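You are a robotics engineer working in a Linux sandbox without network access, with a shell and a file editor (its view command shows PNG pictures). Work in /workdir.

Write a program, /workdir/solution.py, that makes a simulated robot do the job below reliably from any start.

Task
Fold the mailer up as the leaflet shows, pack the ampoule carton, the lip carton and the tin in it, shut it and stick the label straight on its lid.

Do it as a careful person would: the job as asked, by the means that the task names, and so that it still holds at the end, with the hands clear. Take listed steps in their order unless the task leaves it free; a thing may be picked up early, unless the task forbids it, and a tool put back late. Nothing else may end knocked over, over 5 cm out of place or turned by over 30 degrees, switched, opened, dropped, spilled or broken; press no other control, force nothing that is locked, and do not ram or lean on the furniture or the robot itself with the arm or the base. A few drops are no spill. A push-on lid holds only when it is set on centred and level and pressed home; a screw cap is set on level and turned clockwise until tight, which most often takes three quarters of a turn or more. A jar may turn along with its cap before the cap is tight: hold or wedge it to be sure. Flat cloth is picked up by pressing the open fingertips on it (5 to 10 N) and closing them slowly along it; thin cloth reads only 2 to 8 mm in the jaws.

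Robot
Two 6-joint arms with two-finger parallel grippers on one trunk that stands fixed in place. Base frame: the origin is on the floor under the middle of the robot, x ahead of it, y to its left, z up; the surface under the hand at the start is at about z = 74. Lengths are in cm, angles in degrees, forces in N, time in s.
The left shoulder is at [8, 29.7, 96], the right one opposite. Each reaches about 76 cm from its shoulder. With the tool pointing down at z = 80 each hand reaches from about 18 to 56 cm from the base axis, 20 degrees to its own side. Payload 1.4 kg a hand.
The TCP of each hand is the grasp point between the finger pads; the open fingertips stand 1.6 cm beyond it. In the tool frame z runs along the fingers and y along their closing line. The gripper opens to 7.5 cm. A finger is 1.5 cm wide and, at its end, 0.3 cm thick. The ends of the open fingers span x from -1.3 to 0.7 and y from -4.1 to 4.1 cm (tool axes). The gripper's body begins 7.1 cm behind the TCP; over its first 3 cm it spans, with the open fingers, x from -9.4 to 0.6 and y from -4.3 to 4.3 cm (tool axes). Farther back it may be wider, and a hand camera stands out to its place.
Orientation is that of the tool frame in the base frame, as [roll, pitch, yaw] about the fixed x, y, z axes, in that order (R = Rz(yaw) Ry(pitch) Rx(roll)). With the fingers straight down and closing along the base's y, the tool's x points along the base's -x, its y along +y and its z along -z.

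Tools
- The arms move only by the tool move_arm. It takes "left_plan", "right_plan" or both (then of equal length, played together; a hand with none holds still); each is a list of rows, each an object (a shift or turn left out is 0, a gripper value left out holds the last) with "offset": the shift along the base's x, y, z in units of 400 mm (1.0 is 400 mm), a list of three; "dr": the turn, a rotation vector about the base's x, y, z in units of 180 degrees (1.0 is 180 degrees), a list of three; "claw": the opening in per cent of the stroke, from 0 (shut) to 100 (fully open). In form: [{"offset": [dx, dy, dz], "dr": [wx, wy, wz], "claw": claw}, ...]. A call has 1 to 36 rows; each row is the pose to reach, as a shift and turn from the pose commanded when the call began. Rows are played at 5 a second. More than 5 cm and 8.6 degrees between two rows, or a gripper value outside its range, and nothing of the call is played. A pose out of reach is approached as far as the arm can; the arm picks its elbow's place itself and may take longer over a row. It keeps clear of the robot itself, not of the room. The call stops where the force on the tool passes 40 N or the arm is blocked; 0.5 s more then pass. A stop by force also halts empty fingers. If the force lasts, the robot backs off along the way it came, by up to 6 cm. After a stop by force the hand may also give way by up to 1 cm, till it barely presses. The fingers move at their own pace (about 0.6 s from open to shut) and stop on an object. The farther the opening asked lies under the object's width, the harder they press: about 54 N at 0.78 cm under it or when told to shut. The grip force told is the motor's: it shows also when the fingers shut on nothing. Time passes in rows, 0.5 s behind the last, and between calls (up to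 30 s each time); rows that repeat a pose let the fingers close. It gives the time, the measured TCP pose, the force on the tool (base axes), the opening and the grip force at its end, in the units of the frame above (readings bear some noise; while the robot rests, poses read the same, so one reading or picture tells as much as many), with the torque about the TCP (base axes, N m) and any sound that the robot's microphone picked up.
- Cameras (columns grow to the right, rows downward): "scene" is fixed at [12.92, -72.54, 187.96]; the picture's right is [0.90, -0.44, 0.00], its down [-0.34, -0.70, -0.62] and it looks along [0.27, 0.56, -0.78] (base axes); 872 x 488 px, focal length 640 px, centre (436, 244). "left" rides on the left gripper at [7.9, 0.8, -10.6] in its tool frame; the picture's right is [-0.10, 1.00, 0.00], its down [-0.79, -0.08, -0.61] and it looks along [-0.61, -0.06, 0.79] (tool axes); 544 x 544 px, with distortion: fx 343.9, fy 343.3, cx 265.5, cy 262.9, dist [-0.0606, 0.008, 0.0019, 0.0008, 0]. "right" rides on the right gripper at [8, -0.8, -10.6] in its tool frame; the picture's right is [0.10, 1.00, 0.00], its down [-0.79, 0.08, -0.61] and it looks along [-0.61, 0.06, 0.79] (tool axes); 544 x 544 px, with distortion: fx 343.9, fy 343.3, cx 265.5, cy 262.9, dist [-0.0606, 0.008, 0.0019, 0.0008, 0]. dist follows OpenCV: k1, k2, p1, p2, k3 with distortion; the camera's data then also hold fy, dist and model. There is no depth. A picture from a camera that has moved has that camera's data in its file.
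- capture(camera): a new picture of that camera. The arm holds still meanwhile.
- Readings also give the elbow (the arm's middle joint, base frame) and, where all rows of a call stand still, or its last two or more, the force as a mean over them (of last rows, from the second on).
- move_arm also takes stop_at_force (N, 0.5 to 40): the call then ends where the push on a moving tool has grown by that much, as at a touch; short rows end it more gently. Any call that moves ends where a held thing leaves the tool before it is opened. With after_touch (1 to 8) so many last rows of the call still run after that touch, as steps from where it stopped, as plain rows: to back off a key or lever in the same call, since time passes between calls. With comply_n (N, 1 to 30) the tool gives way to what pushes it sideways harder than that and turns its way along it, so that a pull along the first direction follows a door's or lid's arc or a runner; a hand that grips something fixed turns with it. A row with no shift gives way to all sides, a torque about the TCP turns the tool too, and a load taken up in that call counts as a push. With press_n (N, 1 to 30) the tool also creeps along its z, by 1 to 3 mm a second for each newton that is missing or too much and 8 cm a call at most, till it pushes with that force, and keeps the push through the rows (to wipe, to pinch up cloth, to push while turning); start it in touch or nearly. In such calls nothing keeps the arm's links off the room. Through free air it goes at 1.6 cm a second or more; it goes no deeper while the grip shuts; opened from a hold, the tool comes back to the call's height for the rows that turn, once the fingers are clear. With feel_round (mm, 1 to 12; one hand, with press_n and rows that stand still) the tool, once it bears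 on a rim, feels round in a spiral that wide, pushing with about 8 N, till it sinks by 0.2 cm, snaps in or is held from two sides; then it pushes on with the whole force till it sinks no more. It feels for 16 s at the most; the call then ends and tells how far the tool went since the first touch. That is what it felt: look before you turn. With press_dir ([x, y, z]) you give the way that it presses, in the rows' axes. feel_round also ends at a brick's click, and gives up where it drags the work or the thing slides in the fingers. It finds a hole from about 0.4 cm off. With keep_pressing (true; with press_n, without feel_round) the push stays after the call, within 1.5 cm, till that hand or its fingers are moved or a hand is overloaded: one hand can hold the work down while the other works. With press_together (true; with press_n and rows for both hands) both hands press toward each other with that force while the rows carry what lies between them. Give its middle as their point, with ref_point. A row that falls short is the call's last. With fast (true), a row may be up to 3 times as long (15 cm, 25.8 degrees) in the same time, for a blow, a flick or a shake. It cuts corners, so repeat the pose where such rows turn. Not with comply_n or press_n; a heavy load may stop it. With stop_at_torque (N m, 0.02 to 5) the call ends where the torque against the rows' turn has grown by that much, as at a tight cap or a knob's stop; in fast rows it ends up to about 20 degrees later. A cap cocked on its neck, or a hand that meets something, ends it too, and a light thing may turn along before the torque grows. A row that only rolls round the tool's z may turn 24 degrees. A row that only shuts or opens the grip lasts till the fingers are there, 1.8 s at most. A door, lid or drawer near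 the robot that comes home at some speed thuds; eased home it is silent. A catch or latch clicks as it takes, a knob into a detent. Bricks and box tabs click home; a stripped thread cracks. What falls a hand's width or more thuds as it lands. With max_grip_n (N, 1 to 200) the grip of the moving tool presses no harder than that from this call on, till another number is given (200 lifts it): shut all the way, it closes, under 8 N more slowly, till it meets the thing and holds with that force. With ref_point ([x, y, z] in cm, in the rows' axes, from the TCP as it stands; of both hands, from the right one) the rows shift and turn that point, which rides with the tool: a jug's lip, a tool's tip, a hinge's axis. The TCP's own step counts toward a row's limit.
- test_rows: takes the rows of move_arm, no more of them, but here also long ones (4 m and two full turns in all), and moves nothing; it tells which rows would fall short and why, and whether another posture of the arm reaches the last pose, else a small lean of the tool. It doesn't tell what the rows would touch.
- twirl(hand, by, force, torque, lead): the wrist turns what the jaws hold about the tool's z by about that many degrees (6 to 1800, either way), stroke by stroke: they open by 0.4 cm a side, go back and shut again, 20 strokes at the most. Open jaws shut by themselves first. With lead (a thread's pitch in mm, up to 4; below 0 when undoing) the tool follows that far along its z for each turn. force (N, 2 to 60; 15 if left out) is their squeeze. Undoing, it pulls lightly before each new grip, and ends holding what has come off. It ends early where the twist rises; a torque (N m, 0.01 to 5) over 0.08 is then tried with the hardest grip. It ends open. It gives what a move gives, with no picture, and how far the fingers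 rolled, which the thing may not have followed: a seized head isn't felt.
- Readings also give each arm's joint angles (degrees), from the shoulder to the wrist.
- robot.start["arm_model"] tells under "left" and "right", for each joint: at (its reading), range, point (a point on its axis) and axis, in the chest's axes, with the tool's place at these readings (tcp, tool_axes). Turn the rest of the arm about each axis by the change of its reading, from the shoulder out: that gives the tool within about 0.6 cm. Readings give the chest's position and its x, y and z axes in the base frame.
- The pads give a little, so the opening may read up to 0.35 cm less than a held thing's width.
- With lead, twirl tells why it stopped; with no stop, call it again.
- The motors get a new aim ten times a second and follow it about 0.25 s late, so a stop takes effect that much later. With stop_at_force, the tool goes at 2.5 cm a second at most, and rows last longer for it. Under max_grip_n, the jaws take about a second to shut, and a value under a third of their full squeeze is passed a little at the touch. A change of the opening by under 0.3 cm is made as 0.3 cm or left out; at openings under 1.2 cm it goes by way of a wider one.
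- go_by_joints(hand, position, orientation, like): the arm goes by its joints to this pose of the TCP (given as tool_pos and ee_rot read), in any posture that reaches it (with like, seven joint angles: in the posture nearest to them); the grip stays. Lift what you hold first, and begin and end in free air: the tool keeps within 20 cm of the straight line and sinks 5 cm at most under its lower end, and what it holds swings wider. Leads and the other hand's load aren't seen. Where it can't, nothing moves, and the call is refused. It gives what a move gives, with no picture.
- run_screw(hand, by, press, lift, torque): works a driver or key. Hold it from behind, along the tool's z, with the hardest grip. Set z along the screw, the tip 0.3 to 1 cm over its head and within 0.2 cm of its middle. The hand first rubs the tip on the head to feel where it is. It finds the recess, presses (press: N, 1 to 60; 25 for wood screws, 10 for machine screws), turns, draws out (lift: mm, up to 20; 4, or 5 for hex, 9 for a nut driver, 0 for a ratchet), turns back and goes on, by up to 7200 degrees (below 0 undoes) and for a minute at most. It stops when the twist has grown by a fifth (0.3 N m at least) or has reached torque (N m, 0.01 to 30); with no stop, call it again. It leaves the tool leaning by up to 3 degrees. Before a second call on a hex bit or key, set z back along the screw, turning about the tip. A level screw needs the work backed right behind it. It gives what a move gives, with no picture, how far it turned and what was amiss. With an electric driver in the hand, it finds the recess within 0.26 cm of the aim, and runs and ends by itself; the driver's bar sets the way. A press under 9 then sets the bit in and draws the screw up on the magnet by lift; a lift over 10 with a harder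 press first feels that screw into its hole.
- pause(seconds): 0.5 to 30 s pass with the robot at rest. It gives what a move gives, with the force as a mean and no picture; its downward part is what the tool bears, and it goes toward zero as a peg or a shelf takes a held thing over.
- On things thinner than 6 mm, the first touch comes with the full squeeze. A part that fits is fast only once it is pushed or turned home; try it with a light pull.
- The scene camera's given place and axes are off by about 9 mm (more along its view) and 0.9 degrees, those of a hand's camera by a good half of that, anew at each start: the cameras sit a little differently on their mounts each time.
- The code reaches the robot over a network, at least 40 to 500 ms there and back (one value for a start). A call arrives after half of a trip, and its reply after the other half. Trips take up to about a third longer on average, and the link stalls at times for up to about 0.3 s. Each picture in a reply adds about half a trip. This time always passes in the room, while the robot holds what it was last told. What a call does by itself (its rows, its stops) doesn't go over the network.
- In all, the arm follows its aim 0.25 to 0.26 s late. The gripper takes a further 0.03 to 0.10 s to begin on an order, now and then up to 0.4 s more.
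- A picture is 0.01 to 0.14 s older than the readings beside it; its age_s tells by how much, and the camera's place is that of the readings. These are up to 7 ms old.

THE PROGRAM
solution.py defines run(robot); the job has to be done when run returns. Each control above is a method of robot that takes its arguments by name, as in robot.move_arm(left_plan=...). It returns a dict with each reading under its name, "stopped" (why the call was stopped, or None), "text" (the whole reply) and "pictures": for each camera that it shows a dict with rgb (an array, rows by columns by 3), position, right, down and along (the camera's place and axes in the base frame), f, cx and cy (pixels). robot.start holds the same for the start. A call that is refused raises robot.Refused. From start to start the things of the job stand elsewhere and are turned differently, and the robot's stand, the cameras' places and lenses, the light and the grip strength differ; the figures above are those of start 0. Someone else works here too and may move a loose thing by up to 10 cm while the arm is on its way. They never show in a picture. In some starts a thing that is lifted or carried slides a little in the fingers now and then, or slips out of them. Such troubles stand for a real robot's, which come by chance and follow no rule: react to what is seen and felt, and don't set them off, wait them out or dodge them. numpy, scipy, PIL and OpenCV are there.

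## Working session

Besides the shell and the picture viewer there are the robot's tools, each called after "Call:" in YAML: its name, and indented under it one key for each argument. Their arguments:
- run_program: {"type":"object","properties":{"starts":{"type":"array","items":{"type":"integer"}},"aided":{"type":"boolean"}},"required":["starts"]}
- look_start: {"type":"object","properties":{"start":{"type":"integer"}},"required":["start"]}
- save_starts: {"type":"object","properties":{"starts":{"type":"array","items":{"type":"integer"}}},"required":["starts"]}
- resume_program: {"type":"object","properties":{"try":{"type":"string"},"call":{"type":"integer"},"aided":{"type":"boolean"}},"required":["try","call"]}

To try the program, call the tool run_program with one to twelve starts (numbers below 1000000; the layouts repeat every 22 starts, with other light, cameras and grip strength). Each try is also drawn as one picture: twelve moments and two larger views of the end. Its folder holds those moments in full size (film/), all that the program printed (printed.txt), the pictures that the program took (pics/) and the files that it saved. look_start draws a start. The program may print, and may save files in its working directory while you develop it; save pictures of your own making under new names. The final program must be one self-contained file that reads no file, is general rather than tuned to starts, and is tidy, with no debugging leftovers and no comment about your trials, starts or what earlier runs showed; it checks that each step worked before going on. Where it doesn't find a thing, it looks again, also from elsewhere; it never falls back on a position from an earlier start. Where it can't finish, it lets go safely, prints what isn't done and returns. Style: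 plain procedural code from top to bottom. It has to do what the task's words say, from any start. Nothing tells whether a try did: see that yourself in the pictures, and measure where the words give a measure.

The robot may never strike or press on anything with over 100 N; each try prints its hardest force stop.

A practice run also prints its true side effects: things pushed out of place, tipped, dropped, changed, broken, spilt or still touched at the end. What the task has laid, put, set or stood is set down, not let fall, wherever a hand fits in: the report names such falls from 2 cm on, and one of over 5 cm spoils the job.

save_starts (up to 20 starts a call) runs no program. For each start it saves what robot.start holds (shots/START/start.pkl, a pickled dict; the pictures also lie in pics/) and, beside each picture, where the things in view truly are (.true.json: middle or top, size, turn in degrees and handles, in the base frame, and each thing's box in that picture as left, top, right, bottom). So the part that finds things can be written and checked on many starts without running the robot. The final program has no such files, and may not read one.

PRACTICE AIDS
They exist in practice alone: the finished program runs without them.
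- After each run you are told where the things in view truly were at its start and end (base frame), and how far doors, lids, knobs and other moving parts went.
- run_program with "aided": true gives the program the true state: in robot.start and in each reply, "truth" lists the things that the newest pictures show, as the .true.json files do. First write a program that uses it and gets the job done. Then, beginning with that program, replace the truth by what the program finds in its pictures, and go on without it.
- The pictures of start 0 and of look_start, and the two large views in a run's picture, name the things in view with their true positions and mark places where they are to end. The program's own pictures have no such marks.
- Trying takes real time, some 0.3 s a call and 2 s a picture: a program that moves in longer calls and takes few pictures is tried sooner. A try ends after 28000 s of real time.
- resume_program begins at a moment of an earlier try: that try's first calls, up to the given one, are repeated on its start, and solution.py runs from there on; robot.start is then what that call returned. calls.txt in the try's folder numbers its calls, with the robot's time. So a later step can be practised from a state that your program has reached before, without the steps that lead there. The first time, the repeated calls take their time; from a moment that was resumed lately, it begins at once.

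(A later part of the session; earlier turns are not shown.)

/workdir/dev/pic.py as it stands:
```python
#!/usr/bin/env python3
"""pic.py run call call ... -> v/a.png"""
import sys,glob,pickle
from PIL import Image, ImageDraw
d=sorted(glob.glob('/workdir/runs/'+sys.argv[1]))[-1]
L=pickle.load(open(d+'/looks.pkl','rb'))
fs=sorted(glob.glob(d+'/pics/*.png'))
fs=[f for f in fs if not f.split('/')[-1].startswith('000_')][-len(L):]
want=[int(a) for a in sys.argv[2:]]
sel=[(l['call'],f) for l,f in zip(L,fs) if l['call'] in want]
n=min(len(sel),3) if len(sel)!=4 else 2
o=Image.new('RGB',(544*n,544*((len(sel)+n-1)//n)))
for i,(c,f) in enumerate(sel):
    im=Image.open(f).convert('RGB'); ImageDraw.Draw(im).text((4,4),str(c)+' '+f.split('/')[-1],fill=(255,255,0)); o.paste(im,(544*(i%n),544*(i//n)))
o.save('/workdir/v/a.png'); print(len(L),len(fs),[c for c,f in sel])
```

```bash
cd /workdir && for r in 086 087; do for d in runs/${r}_start*; do echo "$d tries: $(awk '/== .*fold_front_wall/{f=1} /== .*fold_front_ear/{f=0} f' $d/log.txt | grep -c ' fit .* fw:') $(awk '/== .*fold_front_wall/{f=1} /== .*fold_front_ear/{f=0} f' $d/log.txt | grep -m1 -E 'hold_down' | cut -c1-110)"; done; done; awk '/== .*fold_front_wall/{f=1} f' runs/087_start124/log.txt | sed -n 1,200p | grep -v ' fit ' | cut -c1-170 | sed -n '1,60p'
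```

```text
runs/086_start112 tries: 2 #60 hold_down l tip 9.0 2.8 2.2 err 0.2 -0.2 -0.1 F 1 -1 1 g0.0 | 39.5,-7.2,-89 t0 
runs/086_start113 tries: 2   choose hold_down l {'place': (8.5, 3.0), 'lean': 48, 'forward': 10, 'turn': (-25, 0)} cost 3.3 margin 39 q3 
runs/086_start114 tries: 2 #26 hold_down r tip 7.2 2.8 2.0 err -0.2 -0.2 -0.4 F -0 -3 2 g0.0 | 38.7,0.0,-85 t0 
runs/086_start115 tries: 2 #34 hold_down l tip 8.7 3.1 2.1 err 0.2 0.1 -0.3 F -1 0 2 g0.0 | 42.9,-4.6,-83 t0 
runs/086_start116 tries: 2   choose hold_down l {'place': (8.8, 3.0), 'lean': 48, 'forward': 10, 'turn': (-25, 0)} cost 4.7 margin 39 q3 
runs/086_start117 tries: 2 #26 hold_down l tip 7.6 2.8 2.2 err 0.2 -0.2 -0.1 F 1 -6 3 g0.0 | 42.4,-1.0,-89 t0 
runs/086_start118 tries: 2 #36 hold_down r tip 7.2 2.8 2.2 err -0.2 -0.2 -0.3 F 2 -2 3 g0.0 | 37.4,1.7,-91 t0 
runs/086_start119 tries: 2   choose hold_down l {'place': (8.8, 3.0), 'lean': 48, 'forward': 10, 'turn': (-25, 0)} cost 4.5 margin 38 q3 
runs/086_start120 tries: 2 #70 hold_down r tip 8.8 2.9 2.3 err -0.0 -0.1 -0.1 F 0 -0 2 g0.0 | 38.2,5.1,-93 t0 
runs/086_start121 tries: 2   choose hold_down l {'place': (8.8, 3.0), 'lean': 48, 'forward': -20, 'turn': (0, 0)} cost 5.9 margin 35 q3 6
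runs/086_start122 tries: 2 #36 hold_down l tip 8.6 2.9 2.1 err 0.1 -0.1 -0.2 F 0 -1 1 g0.0 | 40.6,-4.7,-85 t0 
runs/086_start123 tries: 2 #36 hold_down l tip 8.9 2.8 2.0 err 0.1 -0.2 -0.4 F 1 0 2 g0.0 | 38.2,-6.4,-89 t0 
runs/087_start124 tries: 14   choose hold_down l {'place': (8.0, 4.2), 'lean': 48, 'forward': -20, 'turn': (0, 0)} cost 5.7 margin 31 q3 5
runs/087_start125 tries: 2 #36 hold_down l tip 8.1 4.2 2.1 err 0.1 -0.0 -0.2 F 1 -0 3 g0.0 | 38.1,-3.8,-92 t0 
runs/087_start126 tries: 2 #36 hold_down l tip 7.4 2.8 2.2 err 0.0 -0.2 -0.1 F 1 -1 2 g0.0 | 37.8,-2.1,-90 t0 
runs/087_start127 tries: 2   choose hold_down l {'place': (8.0, 3), 'lean': 48, 'forward': 0, 'turn': (-25, 0)} cost 4.0 margin 38 q3 64 
runs/087_start128 tries: 2 #26 hold_down l tip 7.5 2.9 2.2 err 0.1 -0.1 -0.2 F 1 0 2 g0.0 | 38.2,-0.1,-86 t0 
runs/087_start129 tries: 2 #26 hold_down l tip 7.6 2.8 2.2 err 0.2 -0.2 -0.1 F 0 -3 2 g0.0 | 37.7,-1.9,-90 t0 
runs/087_start130 tries: 2 #56 hold_down r tip 7.5 3.0 2.3 err 0.1 0.0 -0.1 F 0 -2 3 g0.0 | 38.9,3.4,-85 t0 
runs/087_start131 tries: 2 #26 hold_down l tip 7.4 3.9 2.2 err 0.0 -0.3 -0.1 F 1 -0 2 g0.0 | 40.6,-4.1,-90 t0 
runs/087_start132 tries: 2 #26 hold_down l tip 7.4 3.5 2.1 err 0.0 -0.1 -0.3 F 1 2 2 g0.0 | 42.2,-1.1,-87 t0 
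runs/087_start133 tries: 0 
runs/087_start134 tries: 2 #50 hold_down l tip 8.0 3.6 2.2 err 0.0 0.0 -0.1 F -1 2 1 g0.0 | 38.8,-6.5,-87 t0 
runs/087_start135 tries: 2 #46 hold_down l tip 8.0 2.8 2.2 err 0.0 -0.2 -0.1 F 2 -4 3 g0.0 | 38.7,-5.1,-88 t0 
== 012_fold_front_wall t=19.9
  drag [  34.7    -9.08 -113.88] -> [ 38.5 -13.  -90. ] room [2.5 2.5 3.5 2.5 1.7]
    plan [-15.7   -6.25  15.7    6.25] [ 38.5 -13.  -90. ] 0.0 [[5, 5, 0], [5, 5, 0]] 0 s
    plan [-15.7   -6.25  15.7    6.25] [ 38.5 -13.  -90. ] 0.0 [[5, 5, 0], [5, 5, 0]] 0 s
#15 cap l 34.9,-8.5,-114 t0 
#16 cap r 34.9,-8.5,-114 t0 
#17 drag l tip 16.8 -7.5 1.4 err 0.0 -0.2 -0.2 F -1 1 2 g0.0 | 34.9,-8.5,-114 t0 
#17 drag r tip 16.7 7.4 1.4 err -0.1 0.0 -0.2 F -1 -0 2 g0.0 | 34.9,-8.5,-114 t0 
#18 drag l tip 16.8 -7.7 -0.0 err 0.0 -0.3 -0.1 F -0 -1 8 g0.0 | 34.9,-8.5,-114 t0 
#18 drag r tip 16.8 7.2 0.0 err 0.0 -0.2 -0.0 F 0 -0 8 g0.0 | 34.9,-8.5,-114 t0 
#19 drag l tip 10.2 -8.7 1.1 err 0.8 -0.0 0.0 F -0 -0 -4 g0.0 | 36.8,-11.3,-99 t0 
#19 drag r tip 14.1 19.3 0.9 err 0.1 -0.3 -0.1 F -3 6 -3 g0.0 | 36.8,-11.3,-99 t0 
#20 drag l tip 17.3 -7.0 10.2 err 0.5 0.4 0.1 F -2 1 -3 g0.0 | 36.8,-11.3,-99 t0 
#20 drag r tip 16.9 7.1 9.9 err 0.1 -0.2 -0.1 F -1 4 -2 g0.0 | 36.8,-11.3,-99 t0 
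#21 cap l 36.8,-11.3,-99 t0 
#22 cap r 36.8,-11.3,-99 t0 
  drag [ 36.69 -12.13 -98.56] -> [ 39.76 -13.61 -90.  ] room [3.5 2.5 2.3 1.5 0.5]
    plan [-15.7    6.25  15.7   -6.25] [ 39.76 -13.61 -90.  ] 1.5 [[5, 5, 0], [5, 5, 70]] 0 s
    plan [-15.7    6.25  15.7   -6.25] [ 39.76 -13.61 -90.  ] 1.5 [[5, 5, 0], [5, 5, 70]] 0 s
#25 cap l 36.8,-11.3,-99 t0 
#26 cap r 36.8,-11.3,-99 t0 
#27 drag l tip 16.8 7.2 1.4 err 0.0 -0.2 -0.2 F -1 0 2 g0.0 | 36.8,-11.3,-99 t0 
#27 drag r tip 16.9 -7.6 1.3 err 0.1 -0.3 -0.2 F -0 -0 3 g0.0 | 36.8,-11.3,-99 t0 
#28 drag l tip 17.0 7.1 -0.1 err 0.2 -0.3 -0.2 F -1 -2 6 g0.0 | 36.8,-11.3,-99 t0 
#28 drag r tip 16.9 -7.8 -0.0 err 0.1 -0.4 -0.1 F 2 -0 11 g0.0 | 36.8,-11.3,-99 t0 
#29 drag l tip 16.3 8.3 1.2 err -0.0 -0.0 0.2 F 4 -8 -1 g0.0 | 36.6,-13.5,-99 t0 
#29 drag r tip 19.7 0.4 1.1 err 0.1 -0.1 0.0 F -0 -1 -2 g0.0 | 36.6,-13.5,-99 t0 
#30 drag l tip 17.0 7.4 10.2 err 0.2 0.0 0.2 F 0 -1 -3 g0.0 | 36.6,-13.5,-99 t0 
#30 drag r tip 16.8 -7.4 10.2 err 0.0 -0.1 0.1 F 0 0 -4 g0.0 | 36.6,-13.5,-99 t0 
#31 cap l 36.6,-13.5,-99 t0 
#32 cap r 36.6,-13.5,-99 t0 
  drag [ 36.92 -14.34 -98.09] -> [ 40.7  -12.67 -90.  ] room [ 3.5  2.5  1.5  0.9 -0.5]
    plan [-15.7   -6.25  15.7    6.25] [ 40.7  -12.67 -90.  ] 0.0 [[5, 5, 0], [5, 5, 0]] 0 s
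    plan [-15.7   -6.25  15.7    6.25] [ 40.7  -12.67 -90.  ] 0.0 [[5, 5, 0], [5, 5, 0]] 0 s
#35 cap l 36.6,-13.5,-99 t0 
#36 cap r 36.6,-13.5,-99 t0 
#37 drag l tip 16.7 -7.4 1.1 err -0.1 -0.1 -0.4 F 1 -0 2 g0.0 | 36.6,-13.5,-99 t0 
#37 drag r tip 16.9 7.0 1.5 err 0.1 -0.3 -0.1 F 1 0 2 g0.0 | 36.6,-13.5,-99 t0 
#38 drag l tip 16.8 -7.6 -0.0 err 0.0 -0.3 -0.1 F -0 1 8 g0.0 | 36.6,-13.5,-99 t0 
#38 drag r tip 16.9 7.1 -0.0 err 0.1 -0.3 -0.1 F 1 -0 8 g0.0 | 36.6,-13.5,-99 t0 
#39 drag l tip 18.0 -4.7 0.8 err 0.3 0.5 -0.3 F -1 2 -3 g0.0 | 40.6,-11.8,-97 t0 
#39 drag r tip 13.2 14.6 1.1 err 0.4 -0.6 -0.0 F -1 5 -2 g0.0 | 40.6,-11.8,-97 t0 
#40 drag l tip 17.1 -6.8 10.2 err 0.3 0.5 0.1 F -0 0 -2 g0.0 | 40.6,-11.8,-97 t0 
#40 drag r tip 17.2 7.3 10.0 err 0.4 -0.1 -0.0 F 0 -1 -3 g0.0 | 40.6,-11.8,-97 t0 
#41 cap l 40.6,-11.8,-97 t0 
#42 cap r 40.6,-11.8,-97 t0 
  drag [ 40.52 -12.58 -97.16] -> [ 39.28 -12.96 -90.  ] room [-0.5  0.5  0.5  0.9  0.9]
    plan [-15.7   -6.25  15.7    6.25] [ 39.28 -12.96 -90.  ] 0.6 [[5, 5, 20], [5, 5, 0]] 0 s
    plan [-15.7   -6.25  15.7    6.25] [ 39.28 -12.96 -90.  ] 0.6 [[5, 5, 20], [5, 5, 0]] 0 s
#45 cap l 40.6,-11.8,-97 t0 
#46 cap r 40.6,-11.8,-97 t0 
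#47 drag l tip 17.0 -7.3 1.5 err 0.2 0.1 -0.1 F -2 3 1 g0.0 | 40.6,-11.8,-97 t0 
#47 drag r tip 17.1 7.2 1.6 err 0.3 -0.1 0.0 F -0 -4 2 g0.0 | 40.6,-11.8,-97 t0 
#48 drag l tip 17.1 -7.4 -0.1 err 0.3 -0.1 -0.1 F -2 3 6 g0.0 | 40.6,-11.8,-97 t0 
#48 drag r tip 17.0 7.3 -0.0 err 0.2 -0.0 -0.1 F -1 -6 7 g0.0 | 40.6,-11.8,-97 t0 
#49 drag l tip 14.8 -11.7 0.8 err 0.5 0.4 -0.3 F 0 -0 -3 g0.0 | 39.2,-11.7,-90 t0 
#49 drag r tip 15.8 8.6 1.1 err -0.1 -0.0 -0.0 F -1 4 -3 g0.0 | 39.2,-11.7,-90 t0 
#50 drag l tip 17.1 -6.9 9.8 err 0.3 0.4 -0.3 F -2 3 -2 g0.0 | 39.2,-11.7,-90 t0 
#50 drag r tip 16.8 7.2 10.0 err 0.0 -0.1 -0.1 F -1 -4 -2 g0.0 | 39.2,-11.7,-90 t0 
#51 cap l 39.2,-11.7,-90 t0 
```

```bash
cd /workdir && sed -n '92,112p;143,260p' runs/087_start124/log.txt | grep -v -E ' cap |^    plan| drag [lr] ' | cut -c1-190
```

```text
#55 true_up l tip 7.8 4.6 10.1 err -0.2 0.4 0.5 F 3 -7 1 g0.0 | 39.2,-11.7,-90 t0 
   fit l ok sh 0.61 st 0.01 n842 cam 0.0 0.1 M 39.4 -12.8 -89 (d 0.2 -1.1 0.6)
#57 hold_down l tip 7.9 4.6 2.2 err -0.1 0.4 -0.3 F -4 8 -1 g0.0 | 39.2,-11.7,-90 t0 
#58 hold_down l tip 8.2 3.5 -0.5 err 0.2 -0.7 -1.1 F -4 10 17 g0.0 | 39.2,-11.7,-90 t0 
   fit r ok sh 0.71 st 0.01 n389 cam 0.0 0.1 M 39.2 -12.2 -89 (d 0.0 -0.5 0.7)
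#60 pry_front_wall r tip -4.0 -11.0 1.5 err 0.1 -0.1 -0.2 F 5 -3 2 g5.98 | 39.2,-11.7,-90 t0 
#61 pry_front_wall r tip -4.4 -10.9 0.5 err -0.3 0.0 0.1 F -1 3 10 g5.97 | 39.2,-11.7,-90 t0 
#62 pry_front_wall r tip -4.3 -9.4 0.6 err -0.2 0.3 0.1 F 2 -10 7 g6.05 | 39.2,-11.7,-90 t0 
#63 pry_front_wall r tip -4.9 -9.1 1.5 err -0.0 0.2 0.2 F -3 -2 -1 g6.05 | 39.4,-11.8,-89 t1 fw:4
#64 pry_front_wall r tip -4.7 -9.4 3.4 err 0.2 -0.3 -0.1 F 2 -8 -6 g4.62 | 39.6,-11.8,-88 t6 bw:6 fw:7
#65 pry_front_wall r tip -3.7 -9.0 4.9 err 1.1 -2.9 -1.6 F 2 -15 -1 g3.25 | 40.3,-12.1,-84 t10 bw:10 fw:14 low:2
#66 pry_front_wall r tip -4.0 -11.0 9.8 err 0.0 -0.0 0.2 F -0 -0 -2 g6.04 | 40.1,-12.1,-85 t0 
   fit r ok sh 0.72 st 0.01 n420 cam 0.0 0.1 M 40.2 -12.7 -85 (d 0.1 -0.6 0.4) fw:1/0
#68 pry_front_wall r tip -3.7 -11.2 1.3 err -0.1 -0.1 -0.1 F 4 -4 1 g6.04 | 40.1,-12.1,-84 t0 
#69 pry_front_wall r tip -3.9 -11.1 0.2 err -0.3 0.0 0.0 F -1 1 9 g6.02 | 40.1,-12.1,-84 t0 
#70 pry_front_wall r tip -3.8 -9.7 0.3 err -0.2 0.1 0.1 F -0 -9 7 g6.1 | 40.1,-12.1,-84 t0 
#71 pry_front_wall r tip -5.4 -4.0 4.4 err -0.5 5.5 3.1 F -0 2 -4 g6.04 | 40.2,-12.1,-84 t0 
#72 pry_front_wall r tip -6.0 -3.7 7.5 err -1.2 5.6 4.0 F 0 -0 -3 g4.62 | 40.2,-12.1,-84 t0 
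PRINT Trying again, as the front wall did not come off the table.
#99 back_off l tip 7.3 4.4 1.2 err -0.6 1.0 1.6 F 4 -7 3 g0.0 | 41.8,-12.4,-76 t0 fw:8
#99 back_off r tip -5.2 -11.2 9.2 err 0.0 -0.0 -0.0 F -1 1 -1 g7.5 | 41.8,-12.4,-76 t0 fw:8
#100 back_off r tip -5.2 -11.2 18.3 err 0.0 -0.1 0.0 F 0 -0 -2 g7.5 | 41.8,-12.4,-76 t0 fw:8
#101 back_off l tip 10.5 6.2 8.4 err -0.4 0.4 0.6 F 4 -10 -0 g0.0 | 41.8,-12.4,-76 t0 fw:8
#103 true_up l tip 46.6 2.3 26.1 err 0.0 -0.2 0.1 F -1 3 2 g7.5 | 41.8,-12.4,-76 t0 fw:8
   fit r ok sh 0.83 st 0.01 n846 cam 0.0 0.1 M 41.4 -12.7 -76 (d -0.4 -0.3 -0.1) fw:11/8 lfe:1/0 rfe:3/0
   fit l ok sh 0.71 st 0.09 n293 cam 0.1 0.1 M 41.5 -12.7 -76 (d -0.3 -0.3 -0.1) fw:11/8 lfe:1/0 rfe:3/0
   fit r ok sh 0.80 st 0.00 n486 cam 0.0 0.1 M 41.6 -12.8 -76 (d -0.2 -0.4 -0.0) fw:8/8 lfe:1/0 rfe:3/0
   fit l ok sh 0.71 st 0.04 n568 cam 0.1 0.2 M 41.5 -13.0 -76 (d -0.3 -0.6 -0.1) fw:8/8 lfe:1/0 rfe:3/0
   fit r ok sh 0.84 st 0.00 n595 cam 0.1 0.2 M 41.4 -13.2 -76 (d -0.4 -0.8 -0.4) fw:10/8 lfe:1/0 rfe:1/0
   fit l ok sh 0.73 st 0.02 n724 cam 0.0 0.1 M 41.5 -13.1 -76 (d -0.3 -0.7 -0.4) fw:6/8 lfe:-0/0 rfe:0/0
   fit r ok sh 0.83 st 0.01 n846 cam 0.1 0.2 M 41.4 -13.0 -76 (d -0.4 -0.6 -0.3) fw:11/8 lfe:2/0 rfe:2/0
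   label True [  41.92  -47.48 -100.51] [  42.3  -46.7 -100. ]
== 114_fold_front_wall t=200.1
  drag [ 41.41 -12.97 -76.3 ] -> [ 38.5 -13.  -90. ] room [-0.5  0.5  0.5  1.5  1.7]
   fit l ok sh 0.65 st 0.01 n611 cam 0.0 0.0 M 41.6 -13.2 -76 (d -0.2 -0.8 -0.4)
   fit r ok sh 0.74 st 0.01 n720 cam 0.0 0.0 M 41.5 -13.2 -77 (d -0.3 -0.8 -0.7)
   fit r ok sh 0.84 st 0.01 n551 cam 0.0 0.0 M 39.0 -11.6 -90 (d -0.4 -0.7 -0.6)
   fit l ok sh 0.64 st 0.01 n548 cam 0.1 0.1 M 39.4 -11.7 -90 (d -0.0 -0.8 -0.7)
  drag [ 39.38 -11.66 -89.72] -> [ 37.88 -13.94 -90.  ] room [0.5 1.5 1.5 2.3 2.7]
   fit l ok sh 0.63 st 0.01 n618 cam 0.0 0.0 M 39.6 -11.7 -89 (d 0.2 -0.8 -0.3)
   fit r ok sh 0.67 st 0.00 n674 cam 0.0 0.1 M 39.1 -11.5 -89 (d -0.3 -0.6 -0.3)
   fit r ok sh 0.70 st 0.00 n655 cam 0.0 0.1 M 38.0 -14.2 -88 (d -0.3 -0.8 -0.1)
   fit l ok sh 0.64 st 0.01 n557 cam 0.1 0.1 M 38.3 -14.1 -88 (d -0.0 -0.7 -0.1)
  choose hold_down l {'place': (8.0, 4.2), 'lean': 48, 'forward': -20, 'turn': (0, 0)} cost 4.6 margin 38 q3 60 strain 21 room 1.4 (1.5s) 
#136 true_up l tip 8.3 4.1 9.1 err 0.3 -0.1 -0.6 F 2 -7 -0 g0.0 | 38.3,-13.4,-88 t0 
   fit l ok sh 0.61 st 0.01 n843 cam 0.0 0.0 M 38.2 -14.5 -88 (d -0.1 -1.1 0.1)
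#139 hold_down l tip 8.2 3.6 2.3 err 0.2 -0.6 -0.1 F 3 -5 2 g0.0 | 38.3,-13.4,-88 t0 fw:8
#140 hold_down l tip 8.4 3.0 -0.5 err 0.4 -1.2 -1.1 F -2 9 18 g0.0 | 38.3,-13.4,-88 t0 fw:8
   fit r ok sh 0.70 st 0.00 n350 cam 0.0 0.1 M 38.2 -13.9 -88 (d -0.1 -0.5 0.3)
#142 pry_front_wall r tip -3.9 -11.2 1.5 err 0.2 -0.3 -0.2 F 6 -2 1 g5.97 | 38.3,-13.4,-88 t0 fw:8
#143 pry_front_wall r tip -4.1 -11.3 0.5 err 0.0 -0.4 0.0 F -0 2 10 g5.93 | 38.3,-13.4,-88 t0 fw:8
#144 pry_front_wall r tip -4.0 -9.3 0.6 err 0.1 0.4 0.1 F 2 -10 8 g6.04 | 38.3,-13.4,-88 t0 fw:8
#145 pry_front_wall r tip -4.8 -8.3 1.6 err 0.1 1.0 0.3 F -4 -2 -3 g6.02 | 38.6,-13.5,-86 t0 fw:16
#146 pry_front_wall r tip -4.8 -7.9 4.0 err 0.1 1.1 0.5 F 1 -6 -5 g4.66 | 38.7,-13.6,-85 t5 bw:5 fw:28
#147 pry_front_wall r tip -4.8 -5.4 6.7 err 0.1 0.6 0.2 F 2 -11 0 g3.2 | 38.8,-13.6,-85 t7 bw:7 fw:63
#148 pry_front_wall r tip -4.1 -11.0 10.0 err -0.1 -0.0 0.3 F 1 -2 -2 g5.97 | 38.7,-13.6,-85 t0 fw:29
   fit r ok sh 0.81 st 0.01 n309 cam 0.0 0.1 M 38.8 -14.2 -85 (d 0.1 -0.6 -0.5) fw:29/29
#150 fold_front_wall r tip -3.6 -13.9 2.3 err 0.0 -0.1 -0.3 F -1 0 4 g0.0 | 38.7,-13.6,-85 t0 fw:29
   TEXT stopped in row 20 (right hand): the force on the tool passed its limit at 40 N (the readings are from after the stop); the commanded pose is now the measured one [] [-7.2, 2.5, 3.7] 
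#152 fold_front_wall r tip -3.8 -0.6 1.3 err -0.2 0.2 -0.0 F 0 -6 22 g0.0 | 40.1,-13.2,-86 t0 fw:161 lfe:-75 rfe:-75
#153 fold_front_wall r tip -3.0 -10.3 9.7 err 0.6 -0.4 -0.7 F -0 -0 -3 g0.0 | 40.1,-13.2,-86 t0 fw:88 lfe:-37 rfe:-37
   fit r ok sh 0.55 st 0.00 n498 cam 0.0 0.0 M 40.1 -13.7 -85 (d -0.0 -0.5 0.7) fw:88/88 lfe:-37/-37 rfe:-38/-37
== 155_fold_front_ear_right t=284.3
#157 true_up r tip 3.9 -6.5 9.3 err 0.4 -0.6 -0.7 F -1 0 -1 g4.0 | 41.0,-12.9,-82 t11 bw:-2 fw:96 lbe:-2 lfe:-37 rfe:-37
#159 true_up l tip 41.6 -6.0 19.7 err 0.3 -0.3 -0.3 F -0 -0 -2 g0.0 | 39.1,8.4,-78 t5 lfe:-37 rfe:-36 row:2
   fit r BAD sh 0.03 st 1.50 n678 cam 0.0 0.0 M 40.4 -13.6 -87 (d 1.3 -22.0 -8.5)
   fit r BAD sh 0.04 st 1.51 n678 cam 0.0 0.0 M 40.6 -11.2 -88 (d 1.5 -19.6 -9.6)
PRINT Trying again, as the mailer is not as expected.
#161 back_off l tip 41.5 -5.8 19.6 err -0.1 0.2 -0.1 F -0 -0 1 g0.0 | 39.1,8.4,-78 t5 lfe:-37 rfe:-36 row:2
#161 back_off r tip 3.8 -6.0 9.4 err 0.0 0.3 0.1 F -1 2 1 g5.8 | 39.1,8.4,-78 t5 lfe:-37 rfe:-36 row:2
#162 back_off r tip 4.0 -6.2 18.7 err 0.2 0.1 0.3 F -1 3 -1 g5.8 | 39.1,8.4,-78 t5 lfe:-37 rfe:-36 row:2
#165 true_up r tip 18.9 -8.5 26.5 err 0.2 0.1 0.5 F -1 -0 0 g7.29 | 39.1,8.4,-78 t5 fw:87 lfe:-37
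#174 true_up r tip 0.7 -4.1 21.6 err -0.3 0.0 -0.4 F -0 -3 -2 g7.29 | 39.1,8.4,-78 t5 fw:87 lfe:-37 rfe:-36
   fit l ok sh 0.40 st 0.07 n1175 cam 0.0 0.1 M 39.2 7.3 281 (d 0.1 -1.1 -0.8)
   fit r ok sh 0.39 st 0.05 n1012 cam 0.1 0.3 M 39.1 7.6 -79 (d 0.0 -0.8 -1.1)
   fit r ok sh 0.48 st 0.04 n747 cam 0.0 0.1 M 39.2 7.5 -79 (d 0.1 -0.9 -1.0)
   fit l BAD sh 0.22 st 0.09 n688 cam 0.1 0.2 M 39.1 7.4 -79 (d 0.0 -1.0 -0.8)
   fit l ok sh 0.39 st 0.05 n523 cam 0.1 0.1 M 39.1 7.6 -79 (d -0.0 -0.8 -0.9)
   fit r ok sh 0.65 st 0.01 n355 cam 0.0 0.0 M 39.1 7.5 -79 (d -0.0 -0.9 -0.9)
   label True [  41.92  -47.38 -100.35] [  42.3  -46.7 -100. ]
== 176_fold_front_ear_right t=318.8
   fit l ok sh 0.44 st 0.02 n446 cam 0.0 0.2 M 39.1 6.3 -77 (d 0.0 -2.1 0.9)
#180 hold_front_wall l tip 3.7 -5.9 4.2 err 0.2 -0.0 -0.3 F 1 -0 2 g3.01 | 39.1,8.4,-78 t5 fw:87 lfe:-37 rfe:-36 row:2
#181 pinch l tip 3.7 -5.9 4.2 err 0.2 -0.0 -0.3 F 1 1 2 g0.2 | 38.9,8.4,-77 t5 fw:87 lfe:-37 rfe:-36 row:2
#182 hold_front_wall l tip 3.9 -6.5 3.7 err 0.4 -0.6 -0.8 F 2 -1 10 g0.2 | 38.7,8.5,-77 t5 fw:88 lfe:-37 low:5 rfe:-36 row:5
#183 slide_box l tip -6.2 -7.4 3.8 err 0.1 0.1 -0.7 F 1 -0 1 g0.2 | 38.9,-3.7,-99 t4 fw:88 lfe:-37 rfe:-36 row:4
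#184 release l tip 3.3 -5.7 4.0 err -0.2 0.2 -0.5 F 3 -1 -2 g0.2 | 38.9,-4.1,-99 t4 fw:87 lfe:-37 rfe:-36 row:3
#185 release l tip 3.2 -5.7 4.2 err -0.3 0.2 -0.3 F -1 1 -2 g3.01 | 39.0,-4.2,-99 t1 fw:87 lfe:-37 low:4 lwT:2 rfe:-36
#186 release l tip 3.3 -5.7 11.1 err -0.2 0.2 -0.4 F 4 -3 -2 g3.01 | 39.0,-4.2,-99 t1 fw:87 lfe:-37 low:4 lwT:2 rfe:-36
```

```bash
cd /workdir && cat src/45_walls.py; sed -n 1,97p src/42_slide.py
```

```text
# ---------------------------------------------------------------- the back wall and the double side walls

def back_wall_ways(hand, start, end):
    """The fingers take the standing back ear from above and turn with it round the back wall's hinge."""
    def way(angle, gap=0.0, back_off=0.0):
        R = tool(0, max(angle - start, 2 * back_off))
        pinch = np.array([EAR_U + 0.2, FLOOR_V, CARD / 2]) + about(X, angle) @ (0, 4.9, 2.9)
        return at(hand, pinch + (1.2 - back_off) * R[:, 2], R, gap)
    return SimpleNamespace(take=[way(start, 4, 7), way(start, 4, 4), way(start, 4)],
                           carry=[way(angle) for angle in np.linspace(start, end, 9)],
                           back=[way(angle) for angle in np.linspace(end, 0.5 * (end - 5), 4)],
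                           leave=[way(0.5 * (end - 5), 4), way(0.5 * (end - 5), 4, 7)])


def back_wall_path(hand):
    return joined(back_wall_ways(hand, min(S.folds['back wall'], 27), 63)) + joined(back_wall_ways(hand, 27, 86))


def raise_back_wall(hand):
    """Raises the back wall in two goes, as the wrist cannot turn far enough in one, and keeps hold of it."""
    hold_down(OTHER[hand], [(3, -1), (5, -1), (1, -1)], back_wall_path(hand),
              [{'back wall': angle} for angle in (30, 60, 75, 88)], (0, 0, -8))
    for end in (63, 86)[int(S.folds['back wall'] > 18):]:
        stroke(hand, back_wall_ways(hand, S.folds['back wall'], end).take[:1], cm=2.5)
        look(hand, {'back wall': (S.folds['back wall'],)}, STILL if end < 80 else NUDGED)
        ways = back_wall_ways(hand, S.folds['back wall'], end)
        stroke(hand, ways.take, cm=2)
        pinch(hand, 'back ear', 40)
        stroke(hand, ways.carry, degrees=5)
        if end < 80:
            stroke(hand, ways.back)
            grip(hand, 4)
            stroke(hand, ways.leave, cm=2.5)
        S.folds['back wall'] = end if end > 80 else 26
    let_go(OTHER[hand])


SIDE_FLAP = Flap(np.array([17.5, 0, 0]), X, FLAP_U - 17.5)
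SIDE_FLAP_POSTURES = [tool(0, forward, yaw) for yaw in (0, 15) for forward in (5, 12, 18)]


def lift_side_flap(hand):
    S.unsure = side_of(hand)[:3]
    pry_up(hand, hand + ' inner wall', SIDE_FLAP, SIDE_FLAP_POSTURES, [(3, 0), (5, 0), (1, 0)])
    stroke(hand, [shifted(S.aim[hand], 5 * Z)], cm=2.5, settle=0)
    let_go(OTHER[hand])


# The hand that rolls a side wall keeps at this place along it, its fingers tilted forward, clear of the lid's wing.
ROLL_V, ROLL_TILT = 3.2, 45


def roll_ways(hand, tilt):
    """The shut fingers raise the side flap; then one holds the outer wall while the other leads the inner wall down."""
    flap = Flap(np.array([FLOOR_U, ROLL_V, 0]), X, FLAP_U - FLOOR_U)

    def behind(angle, radius, lean, gap):
        R = tool(lean, np.interp(angle, (25, 72), (tilt, ROLL_TILT)))
        return at(hand, round_hinge(flap, angle, radius, lowest=0.65), R, gap, finger=Z)

    def astride(outer, inner):
        across = np.array(inner) - outer
        R = tool(np.degrees(np.arctan2(across[1], -across[0])), ROLL_TILT)
        return at(hand, ((outer[0] + inner[0]) / 2, ROLL_V, (outer[1] + inner[1]) / 2), R, length(across))
    return SimpleNamespace(
        enter=[behind(25, 18, 45, 0), behind(0, 16, 45, 0), behind(0, 12, 45, 0)],
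        carry=[behind(20, 11.3, 50, 0), behind(40, 10.8, 58, 2.5), behind(55, 10.6, 62, 5), behind(72, 10.6, 62, 7.3),
               behind(88, 10.6, 62, 7.3), astride((10.5, 3.6), (7.2, 10.2))],
        roll=[astride((10.45, 3.6), (6.1, 8.8)), astride((10.45, 3.6), (5.7, 7.1)), astride((10.45, 3.6), (6, 5.4)),
              astride((10.45, 3.4), (6.8, 3.7)), seating_way(hand, 3.4), seating_way(hand, 1.5)])


def seating_way(hand, gap, down=0, lean=0):
    """The fingers lie astride the double wall, so low that the palm is on its top. A lean swings their tips outward."""
    u = FLOOR_U + 0.1 - max(gap, 0.9) / 2 + 0.09 * lean
    return at(hand, (u, ROLL_V, 1.4 if down else 2), tool(-lean, ROLL_TILT), gap, (0, 0, -down))


def seating_steps():
    """Opening, squeeze, push and lean of the tries at seating the tabs, which slide in only while held lightly."""
    steps = [(0, 200, 0, 0)]
    for squeeze, lean in ((7, 0), (11, 0), (9, 4), (11, -3), (15, 0), (11, 7), (9, 0)):
        grips = [(1.5, 200, 6), (0, squeeze, 4), (0, squeeze, 26)] + [(gap, 200, 27) for gap in (1.4, 0.92, 0.5, 1.4)]
        if squeeze > 10:
            grips += [(gap, 200, 0) for gap in (1.5, 0, 1.4, 0.92)] + [(0.92, 200, 26), (1.4, 200, 27)]
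        steps += [(*step, lean) for step in grips]
    return steps


def roll_strokes(hand):
    return hand, [joined(roll_ways(hand, tilt)) for tilt in (28, 18)]


def plan_roll(hand, other):
    cloud = obstacles(without=side_of(hand))
    return choose(hand, lambda tilt: joined(roll_ways(hand, tilt)), cloud, other, tilt=(28, 24, 20, 15))['tilt']


def get_under_side_flap(hand, tilt):
    """Where the fingers run against the flap's edge, they pry it higher while the other hand keeps its hold."""
    name = hand + ' inner wall'
    for _ in range(3):
        travel(hand, roll_ways(hand, tilt).enter[0])
        look(hand)
        ways = roll_ways(hand, tilt)
        stroke(hand, ways.enter, cm=1.8)
        if tip_on_mailer(hand)[0] < FLAP_U - 0.4:
            return ways
        stroke(hand, ways.enter[1::-1], cm=1.8)
        R = plan_pry(hand, name, SIDE_FLAP, SIDE_FLAP_POSTURES, standing(OTHER[hand]))
        travel(hand, pry_ways(hand, SIDE_FLAP, R).over[1])
        look(hand)
        pry(hand, SIDE_FLAP, R)
        look(hand, {name: (18, 8)})
    raise Failed(f'the {hand} hand did not get under the side flap')


def roll_side(hand, tilt):
    """The palm presses on the rolled wall while the fingers, squeezing lightly, bring its tabs over their slots."""
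    parts, clicks = side_of(hand), S.clicks
    S.unsure = parts[:3] + ['back wall', 'right back ear'] * (hand == 'left')
    ways = get_under_side_flap(hand, tilt)
    stroke(hand, ways.carry + ways.roll)
    S.folds.update(zip(parts, (48, 35, 55)))
    S.bears_at[hand] = PALM
    for gap, squeeze, down, lean in seating_steps():
        if S.clicks == clicks:
            stroke(hand, [seating_way(hand, gap, down, lean)], cm=0.7, settle=2 if gap else 6, max_grip_n=squeeze)
    if S.clicks > clicks:
        S.latched.add(hand)
        stroke(hand, [seating_way(hand, 2, 14, 8), seating_way(hand, 2, 26, 8)], cm=0.7, settle=4, max_grip_n=200)
    stroke(hand, [seating_way(hand, 1.4, 5)], max_grip_n=200)
    S.bears_at[hand] = 0
    if hand not in S.latched:
        raise Failed(f'the tabs of the {hand} wall did not click home')
    S.folds.update(zip(parts, (90, 90, 90, 90, 90)))
    S.unsure = []


def build_left_wall():
    """The right hand holds the back wall up by its ear until the left side wall holds it."""
    survey()
    make_room(unfit_for_left_wall, strokes=[('right', [back_wall_path('right')]), roll_strokes('left')])
    if edge_height('left inner wall') < RAISED:
        lift_side_flap('left')
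    S.unsure = ['back wall', 'right back ear']
    raise_back_wall('right')
    holding, tilt = S.aim['right']._replace(push=-9 * Z), plan_roll('left', standing('right'))
    for tries_left in (2, 1, 0):
        try:
            stroke('right', [holding])
            roll_side('left', tilt)
            break
        except Failed as failure:
            if not tries_left or 'left' in S.latched:
                raise
            print(f'Trying again, as {failure}.')
            back_off(['left'])
            travel('left', roll_ways('left', tilt).enter[0])
            look('left', {name: (S.folds[name], 5, 30, 60) for name in side_of('left')[:3]})
    stroke('right', [shifted(S.aim['right'], 0)])
    grip('right', 3)
    here = S.aim['right']
    stroke('right', [shifted(here, 3 * Z - 4 * here.R[:, 2]), shifted(here, 8 * Z - 6 * here.R[:, 2])], cm=2)
    release('left', back=8)
    look('right', {'back wall': (87,), 'right back ear': (90,)})


def build_right_wall():
    survey()
    make_room(unfit_for_right_wall, unfit_for_lid, strokes=[roll_strokes('right')])
    if edge_height('right inner wall') < RAISED:
        lift_side_flap('right')
    tilt = plan_roll('right', None)
    hold_side_wall('left', joined(roll_ways('right', tilt)))
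    roll_side('right', tilt)
    release('left')
    release('right', back=8)
    look('right')


def fold_next():
    """Takes the next step of folding the box. Tells whether there was one left."""
    ears = [(hand, end) for end in ('front', 'back') for hand in HANDS[::-1]
            if S.folds[f'{hand} {end} ear'] < 68 and not S.latched]
    if S.folds['front wall'] < 74:
        fold_front_wall()
    elif ears:
        (fold_front_ear if ears[0][1] == 'front' else fold_back_ear)(ears[0][0])
    elif 'left' not in S.latched:
        build_left_wall()
    elif 'right' not in S.latched:
        build_right_wall()
    else:
        return False
    return True


# ---------------------------------------------------------------- holding and sliding the mailer by its walls

def side_of(hand):
    return [f'{hand} {name}' for name in ('outer wall', 'wall top', 'inner wall', 'front ear', 'back ear')]


def pinch(hand, name, force=200):
    grip(hand, 0, force, wait=0.2)
    if reading(hand).gap < 0.1:
        raise Failed(f'the {hand} hand missed the {name}')


def release(hand, gap=3, back=7):
    stroke(hand, [shifted(S.aim[hand], 0)], settle=0)
    grip(hand, gap)
    stroke(hand, [shifted(S.aim[hand], back * Z)], cm=2.5, settle=0)


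def hold_front_wall(hand, avoid):
    """Takes the front wall from above, sets it a little short of upright and presses it on the table."""
    def make(u, lean):
        R = about(X, 4) @ tool(lean, spin=90)
        return [at(hand, (u, -FLOOR_V - 0.25, z), R, gap, (0, 0, -down))
                for z, gap, down in ((10, 4, 0), (7, 4, 0), (4.5, 3, 0), (4.5, 0, 0), (4.5, 0, 14))]
    chosen = choose(hand, make, obstacles(without=['front wall']), swept(OTHER[hand], avoid),
                    u=(3.5, 5, 6.2), lean=(15, 25, 35))
    arrive({hand: make(**chosen)[0], OTHER[hand]: avoid[0]})
    look(hand)
    ways = make(**chosen)
    stroke(hand, ways[:3], cm=2.5)
    pinch(hand, 'front wall')
    stroke(hand, ways[4:])


def hold_side_wall(hand, avoid):
    """Pinches a finished side wall from above and presses it on the table."""
    def make(forward, v):
        return [at(hand, (FLOOR_U - 0.35, v, z), tool(0, forward), gap, (0, 0, -down))
                for z, gap, down in ((10.5, 3.4, 0), (7.5, 3.4, 0), (2.8, 3.4, 0), (2.8, 0, 0), (2.8, 0, 10))]
    chosen = choose(hand, make, obstacles(without=side_of(hand)), swept(OTHER[hand], avoid),
                    forward=(28, 24, 20, 34, 15), v=(-0.5, -2))
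    arrive({hand: make(**chosen)[0], OTHER[hand]: avoid[0]})
    look(hand)
    ways = make(**chosen)
    stroke(hand, ways[:3], cm=2)
    pinch(hand, 'side wall')
    stroke(hand, ways[4:])


def moved(way, pose, target):
    """A waypoint that has gone along with the mailer from one pose to another."""
    turn = about(Z, target[2] - pose[2])
    return Way(placed(target, np.zeros(3)) + turn @ (way.p - placed(pose, np.zeros(3))),
               turn @ way.R, turn @ way.push, way.gap)


def slide_box(target):
    """Slides the mailer toward the target pose by a wall that stands."""
    hand = 'left' if target[1] + S.mailer[1] > 0 or S.latched == {'left'} else 'right'
    (hold_side_wall if hand in S.latched else hold_front_wall)(hand, [parked(OTHER[hand], S.aim[OTHER[hand]].gap)])
    held = S.aim[hand]._replace(push=-2 * Z)
    target = np.r_[target[:2], S.mailer[2] + np.clip(wrap(target[2] - S.mailer[2]), -30, 30)]
    stroke(hand, [held, moved(held, S.mailer, target)])
    S.mailer = target
    release(hand)
    look(hand)


def make_room(unfit, *later, strokes=()):
    """Unless it lies well enough, slides the mailer to where it suits the next work and, if it can, the later work.

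    Each of the strokes of the next work is a hand and the lists of waypoints that it may choose from.
    """
    frames, cloud, first = panel_frames(S.folds), obstacles(without=NAMES[1:]), S.mailer
    outline = np.vstack([along_outline(panel.outline, 3) @ frames[name][0][:, :2].T + frames[name][1]
                         for name, panel in PANELS.items()])
    poses = np.array([*product(np.arange(BEST_X - 2, BEST_X + 6), np.arange(-21, 25, 1.5), range(-110, -60, 10))])

    def rough(pose):
        overlap = max(1.5 - room_at(placed(pose, outline)).min(), 0)
        return (unfit(pose) + overlap * (2 + 2 * overlap) + 0.5 * max(abs(wrap(pose[2] + 90)) - 20, 0)
                + 4 * too_near(pose, S.edge + (0 if 'right' in S.latched else 2), (-FLOOR_U, FLOOR_U), -FLOOR_V))

    def with_later(pose):
        return rough(pose) + min(0.4 * sum(other(pose) for other in later), 4) + askew(pose)

    def hampered(pose):
        return sum(min(trouble(hand, [moved(way, first, pose) for way in ways], cloud, None) for ways in options)
                   for hand, options in strokes)
    for bearable in (3, 6):
        cost = rough(S.mailer) + hampered(S.mailer)
        if cost > bearable:
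            best = cheapest(poses, with_later, hampered, 150)[0]
            if cost > rough(best) + hampered(best) + bearable:
                slide_box(best)
```

```bash
cd /workdir && for r in 086 087; do for d in runs/${r}_start*; do echo "$d $(awk '/== .*fold_front_wall/{f=1} /== .*fold_front_ear/{f=0} f' $d/log.txt | grep -E '^#.*hold_down' | sed -n 2p | cut -c1-90) $(awk '/== .*fold_front_wall/{f=1} /== .*fold_front_ear/{f=0} f' $d/log.txt | grep -E '^#.*pry_front' | grep -o ' t[0-9]*' | sort -u | tr -d '\n')"; done; done; python3 dev/pic.py 087_start124 56 59 67 141 149 154; ls runs/087_start124/film
```

```text
runs/086_start112 #61 hold_down l tip 9.3 2.2 -0.2 err 0.5 -0.8 -0.6 F 1 6 23 g0.0 | 39.5,-7.2,-89 t0   t t0
runs/086_start113 #47 hold_down l tip 8.8 2.1 -0.2 err 0.3 -0.9 -0.7 F -0 2 23 g0.0 | 38.6,-4.6,-96 t0   t t0
runs/086_start114 #27 hold_down r tip 7.4 2.3 -0.3 err 0.0 -0.7 -0.7 F 1 9 21 g0.0 | 38.7,0.0,-85 t0   t t0
runs/086_start115 #35 hold_down l tip 9.0 2.4 -0.1 err 0.5 -0.6 -0.5 F 1 1 26 g0.0 | 42.8,-4.6,-83 t0   t t0
runs/086_start116 #48 hold_down l tip 9.2 1.8 -0.2 err 0.4 -1.2 -0.7 F 1 1 24 g0.0 | 37.9,-9.3,-92 t0   t t0
runs/086_start117 #27 hold_down l tip 7.8 2.5 0.1 err 0.4 -0.5 -0.4 F 1 -0 24 g0.0 | 42.4,-1.0,-89 t0   t t0
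runs/086_start118 #37 hold_down r tip 7.5 2.5 0.2 err 0.1 -0.5 -0.4 F -1 4 23 g0.0 | 37.4,1.7,-91 t0   t t0
runs/086_start119 #37 hold_down l tip 9.1 2.0 -0.2 err 0.3 -1.0 -0.7 F 1 1 24 g0.0 | 38.0,-5.7,-91 t0   t t0
runs/086_start120 #71 hold_down r tip 9.0 2.8 0.3 err 0.2 -0.2 -0.2 F 1 1 25 g0.0 | 38.2,5.1,-93 t0   t t0
runs/086_start121 #71 hold_down l tip 9.0 2.6 -0.4 err 0.2 -0.4 -1.0 F -0 8 22 g0.0 | 39.0,-5.0,-89 t0   t t0 t1
runs/086_start122 #37 hold_down l tip 8.7 2.6 -0.1 err 0.2 -0.4 -0.5 F 0 1 23 g0.0 | 40.6,-4.7,-85 t0   t t0
runs/086_start123 #37 hold_down l tip 9.1 2.2 -0.4 err 0.3 -0.8 -0.8 F -2 9 22 g0.0 | 38.2,-6.4,-89 t0   t t0
runs/087_start124 #58 hold_down l tip 8.2 3.5 -0.5 err 0.2 -0.7 -1.1 F -4 10 17 g0.0 | 39.2,-11.7,-90 t0   t t0 t1 t10 t4 t5 t6 t7
runs/087_start125 #37 hold_down l tip 8.3 3.4 -0.3 err 0.3 -0.8 -0.8 F 0 2 23 g0.0 | 38.1,-3.8,-92 t0   t t0 t2
runs/087_start126 #37 hold_down l tip 7.6 2.5 -0.1 err 0.2 -0.5 -0.5 F 0 0 24 g0.0 | 37.8,-2.1,-90 t0   t t0
runs/087_start127 #35 hold_down l tip 8.4 2.5 -0.0 err 0.4 -0.5 -0.5 F 1 0 24 g0.0 | 38.0,-6.5,-90 t0   t t0
runs/087_start128 #27 hold_down l tip 7.7 2.9 0.3 err 0.3 -0.1 -0.2 F 1 0 25 g0.0 | 38.2,-0.1,-86 t0   t t0
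runs/087_start129 #27 hold_down l tip 7.6 2.3 -0.2 err 0.2 -0.7 -0.6 F 1 7 24 g0.0 | 37.7,-1.9,-90 t0   t t0
runs/087_start130 #57 hold_down r tip 7.6 2.6 -0.1 err 0.2 -0.4 -0.5 F -1 1 24 g0.0 | 38.9,3.4,-85 t0   t t0
runs/087_start131 #27 hold_down l tip 7.7 3.3 -0.3 err 0.3 -0.9 -0.8 F -0 1 24 g0.0 | 40.6,-4.1,-90 t0   t t0 t1 t3
runs/087_start132 #27 hold_down l tip 7.8 2.9 -0.1 err 0.4 -0.7 -0.5 F 1 2 24 g0.0 | 42.2,-1.1,-87 t0   t t0
runs/087_start133  
runs/087_start134 #51 hold_down l tip 8.3 3.1 -0.2 err 0.3 -0.5 -0.6 F -0 6 24 g0.0 | 38.8,-6.5,-87 t0   t t0
runs/087_start135 #47 hold_down l tip 8.3 2.5 -0.1 err 0.3 -0.5 -0.5 F 1 1 24 g0.0 | 38.7,-5.1,-88 t0   t t0
177 177 [56, 59, 67, 141, 149, 154]
00_0s.png
01_56s.png
02_112s.png
03_176s.png
04_281s.png
05_432s.png
06_606s.png
07_787s.png
08_971s.png
09_1196s.png
10_1477s.png
11_1792s.png
```

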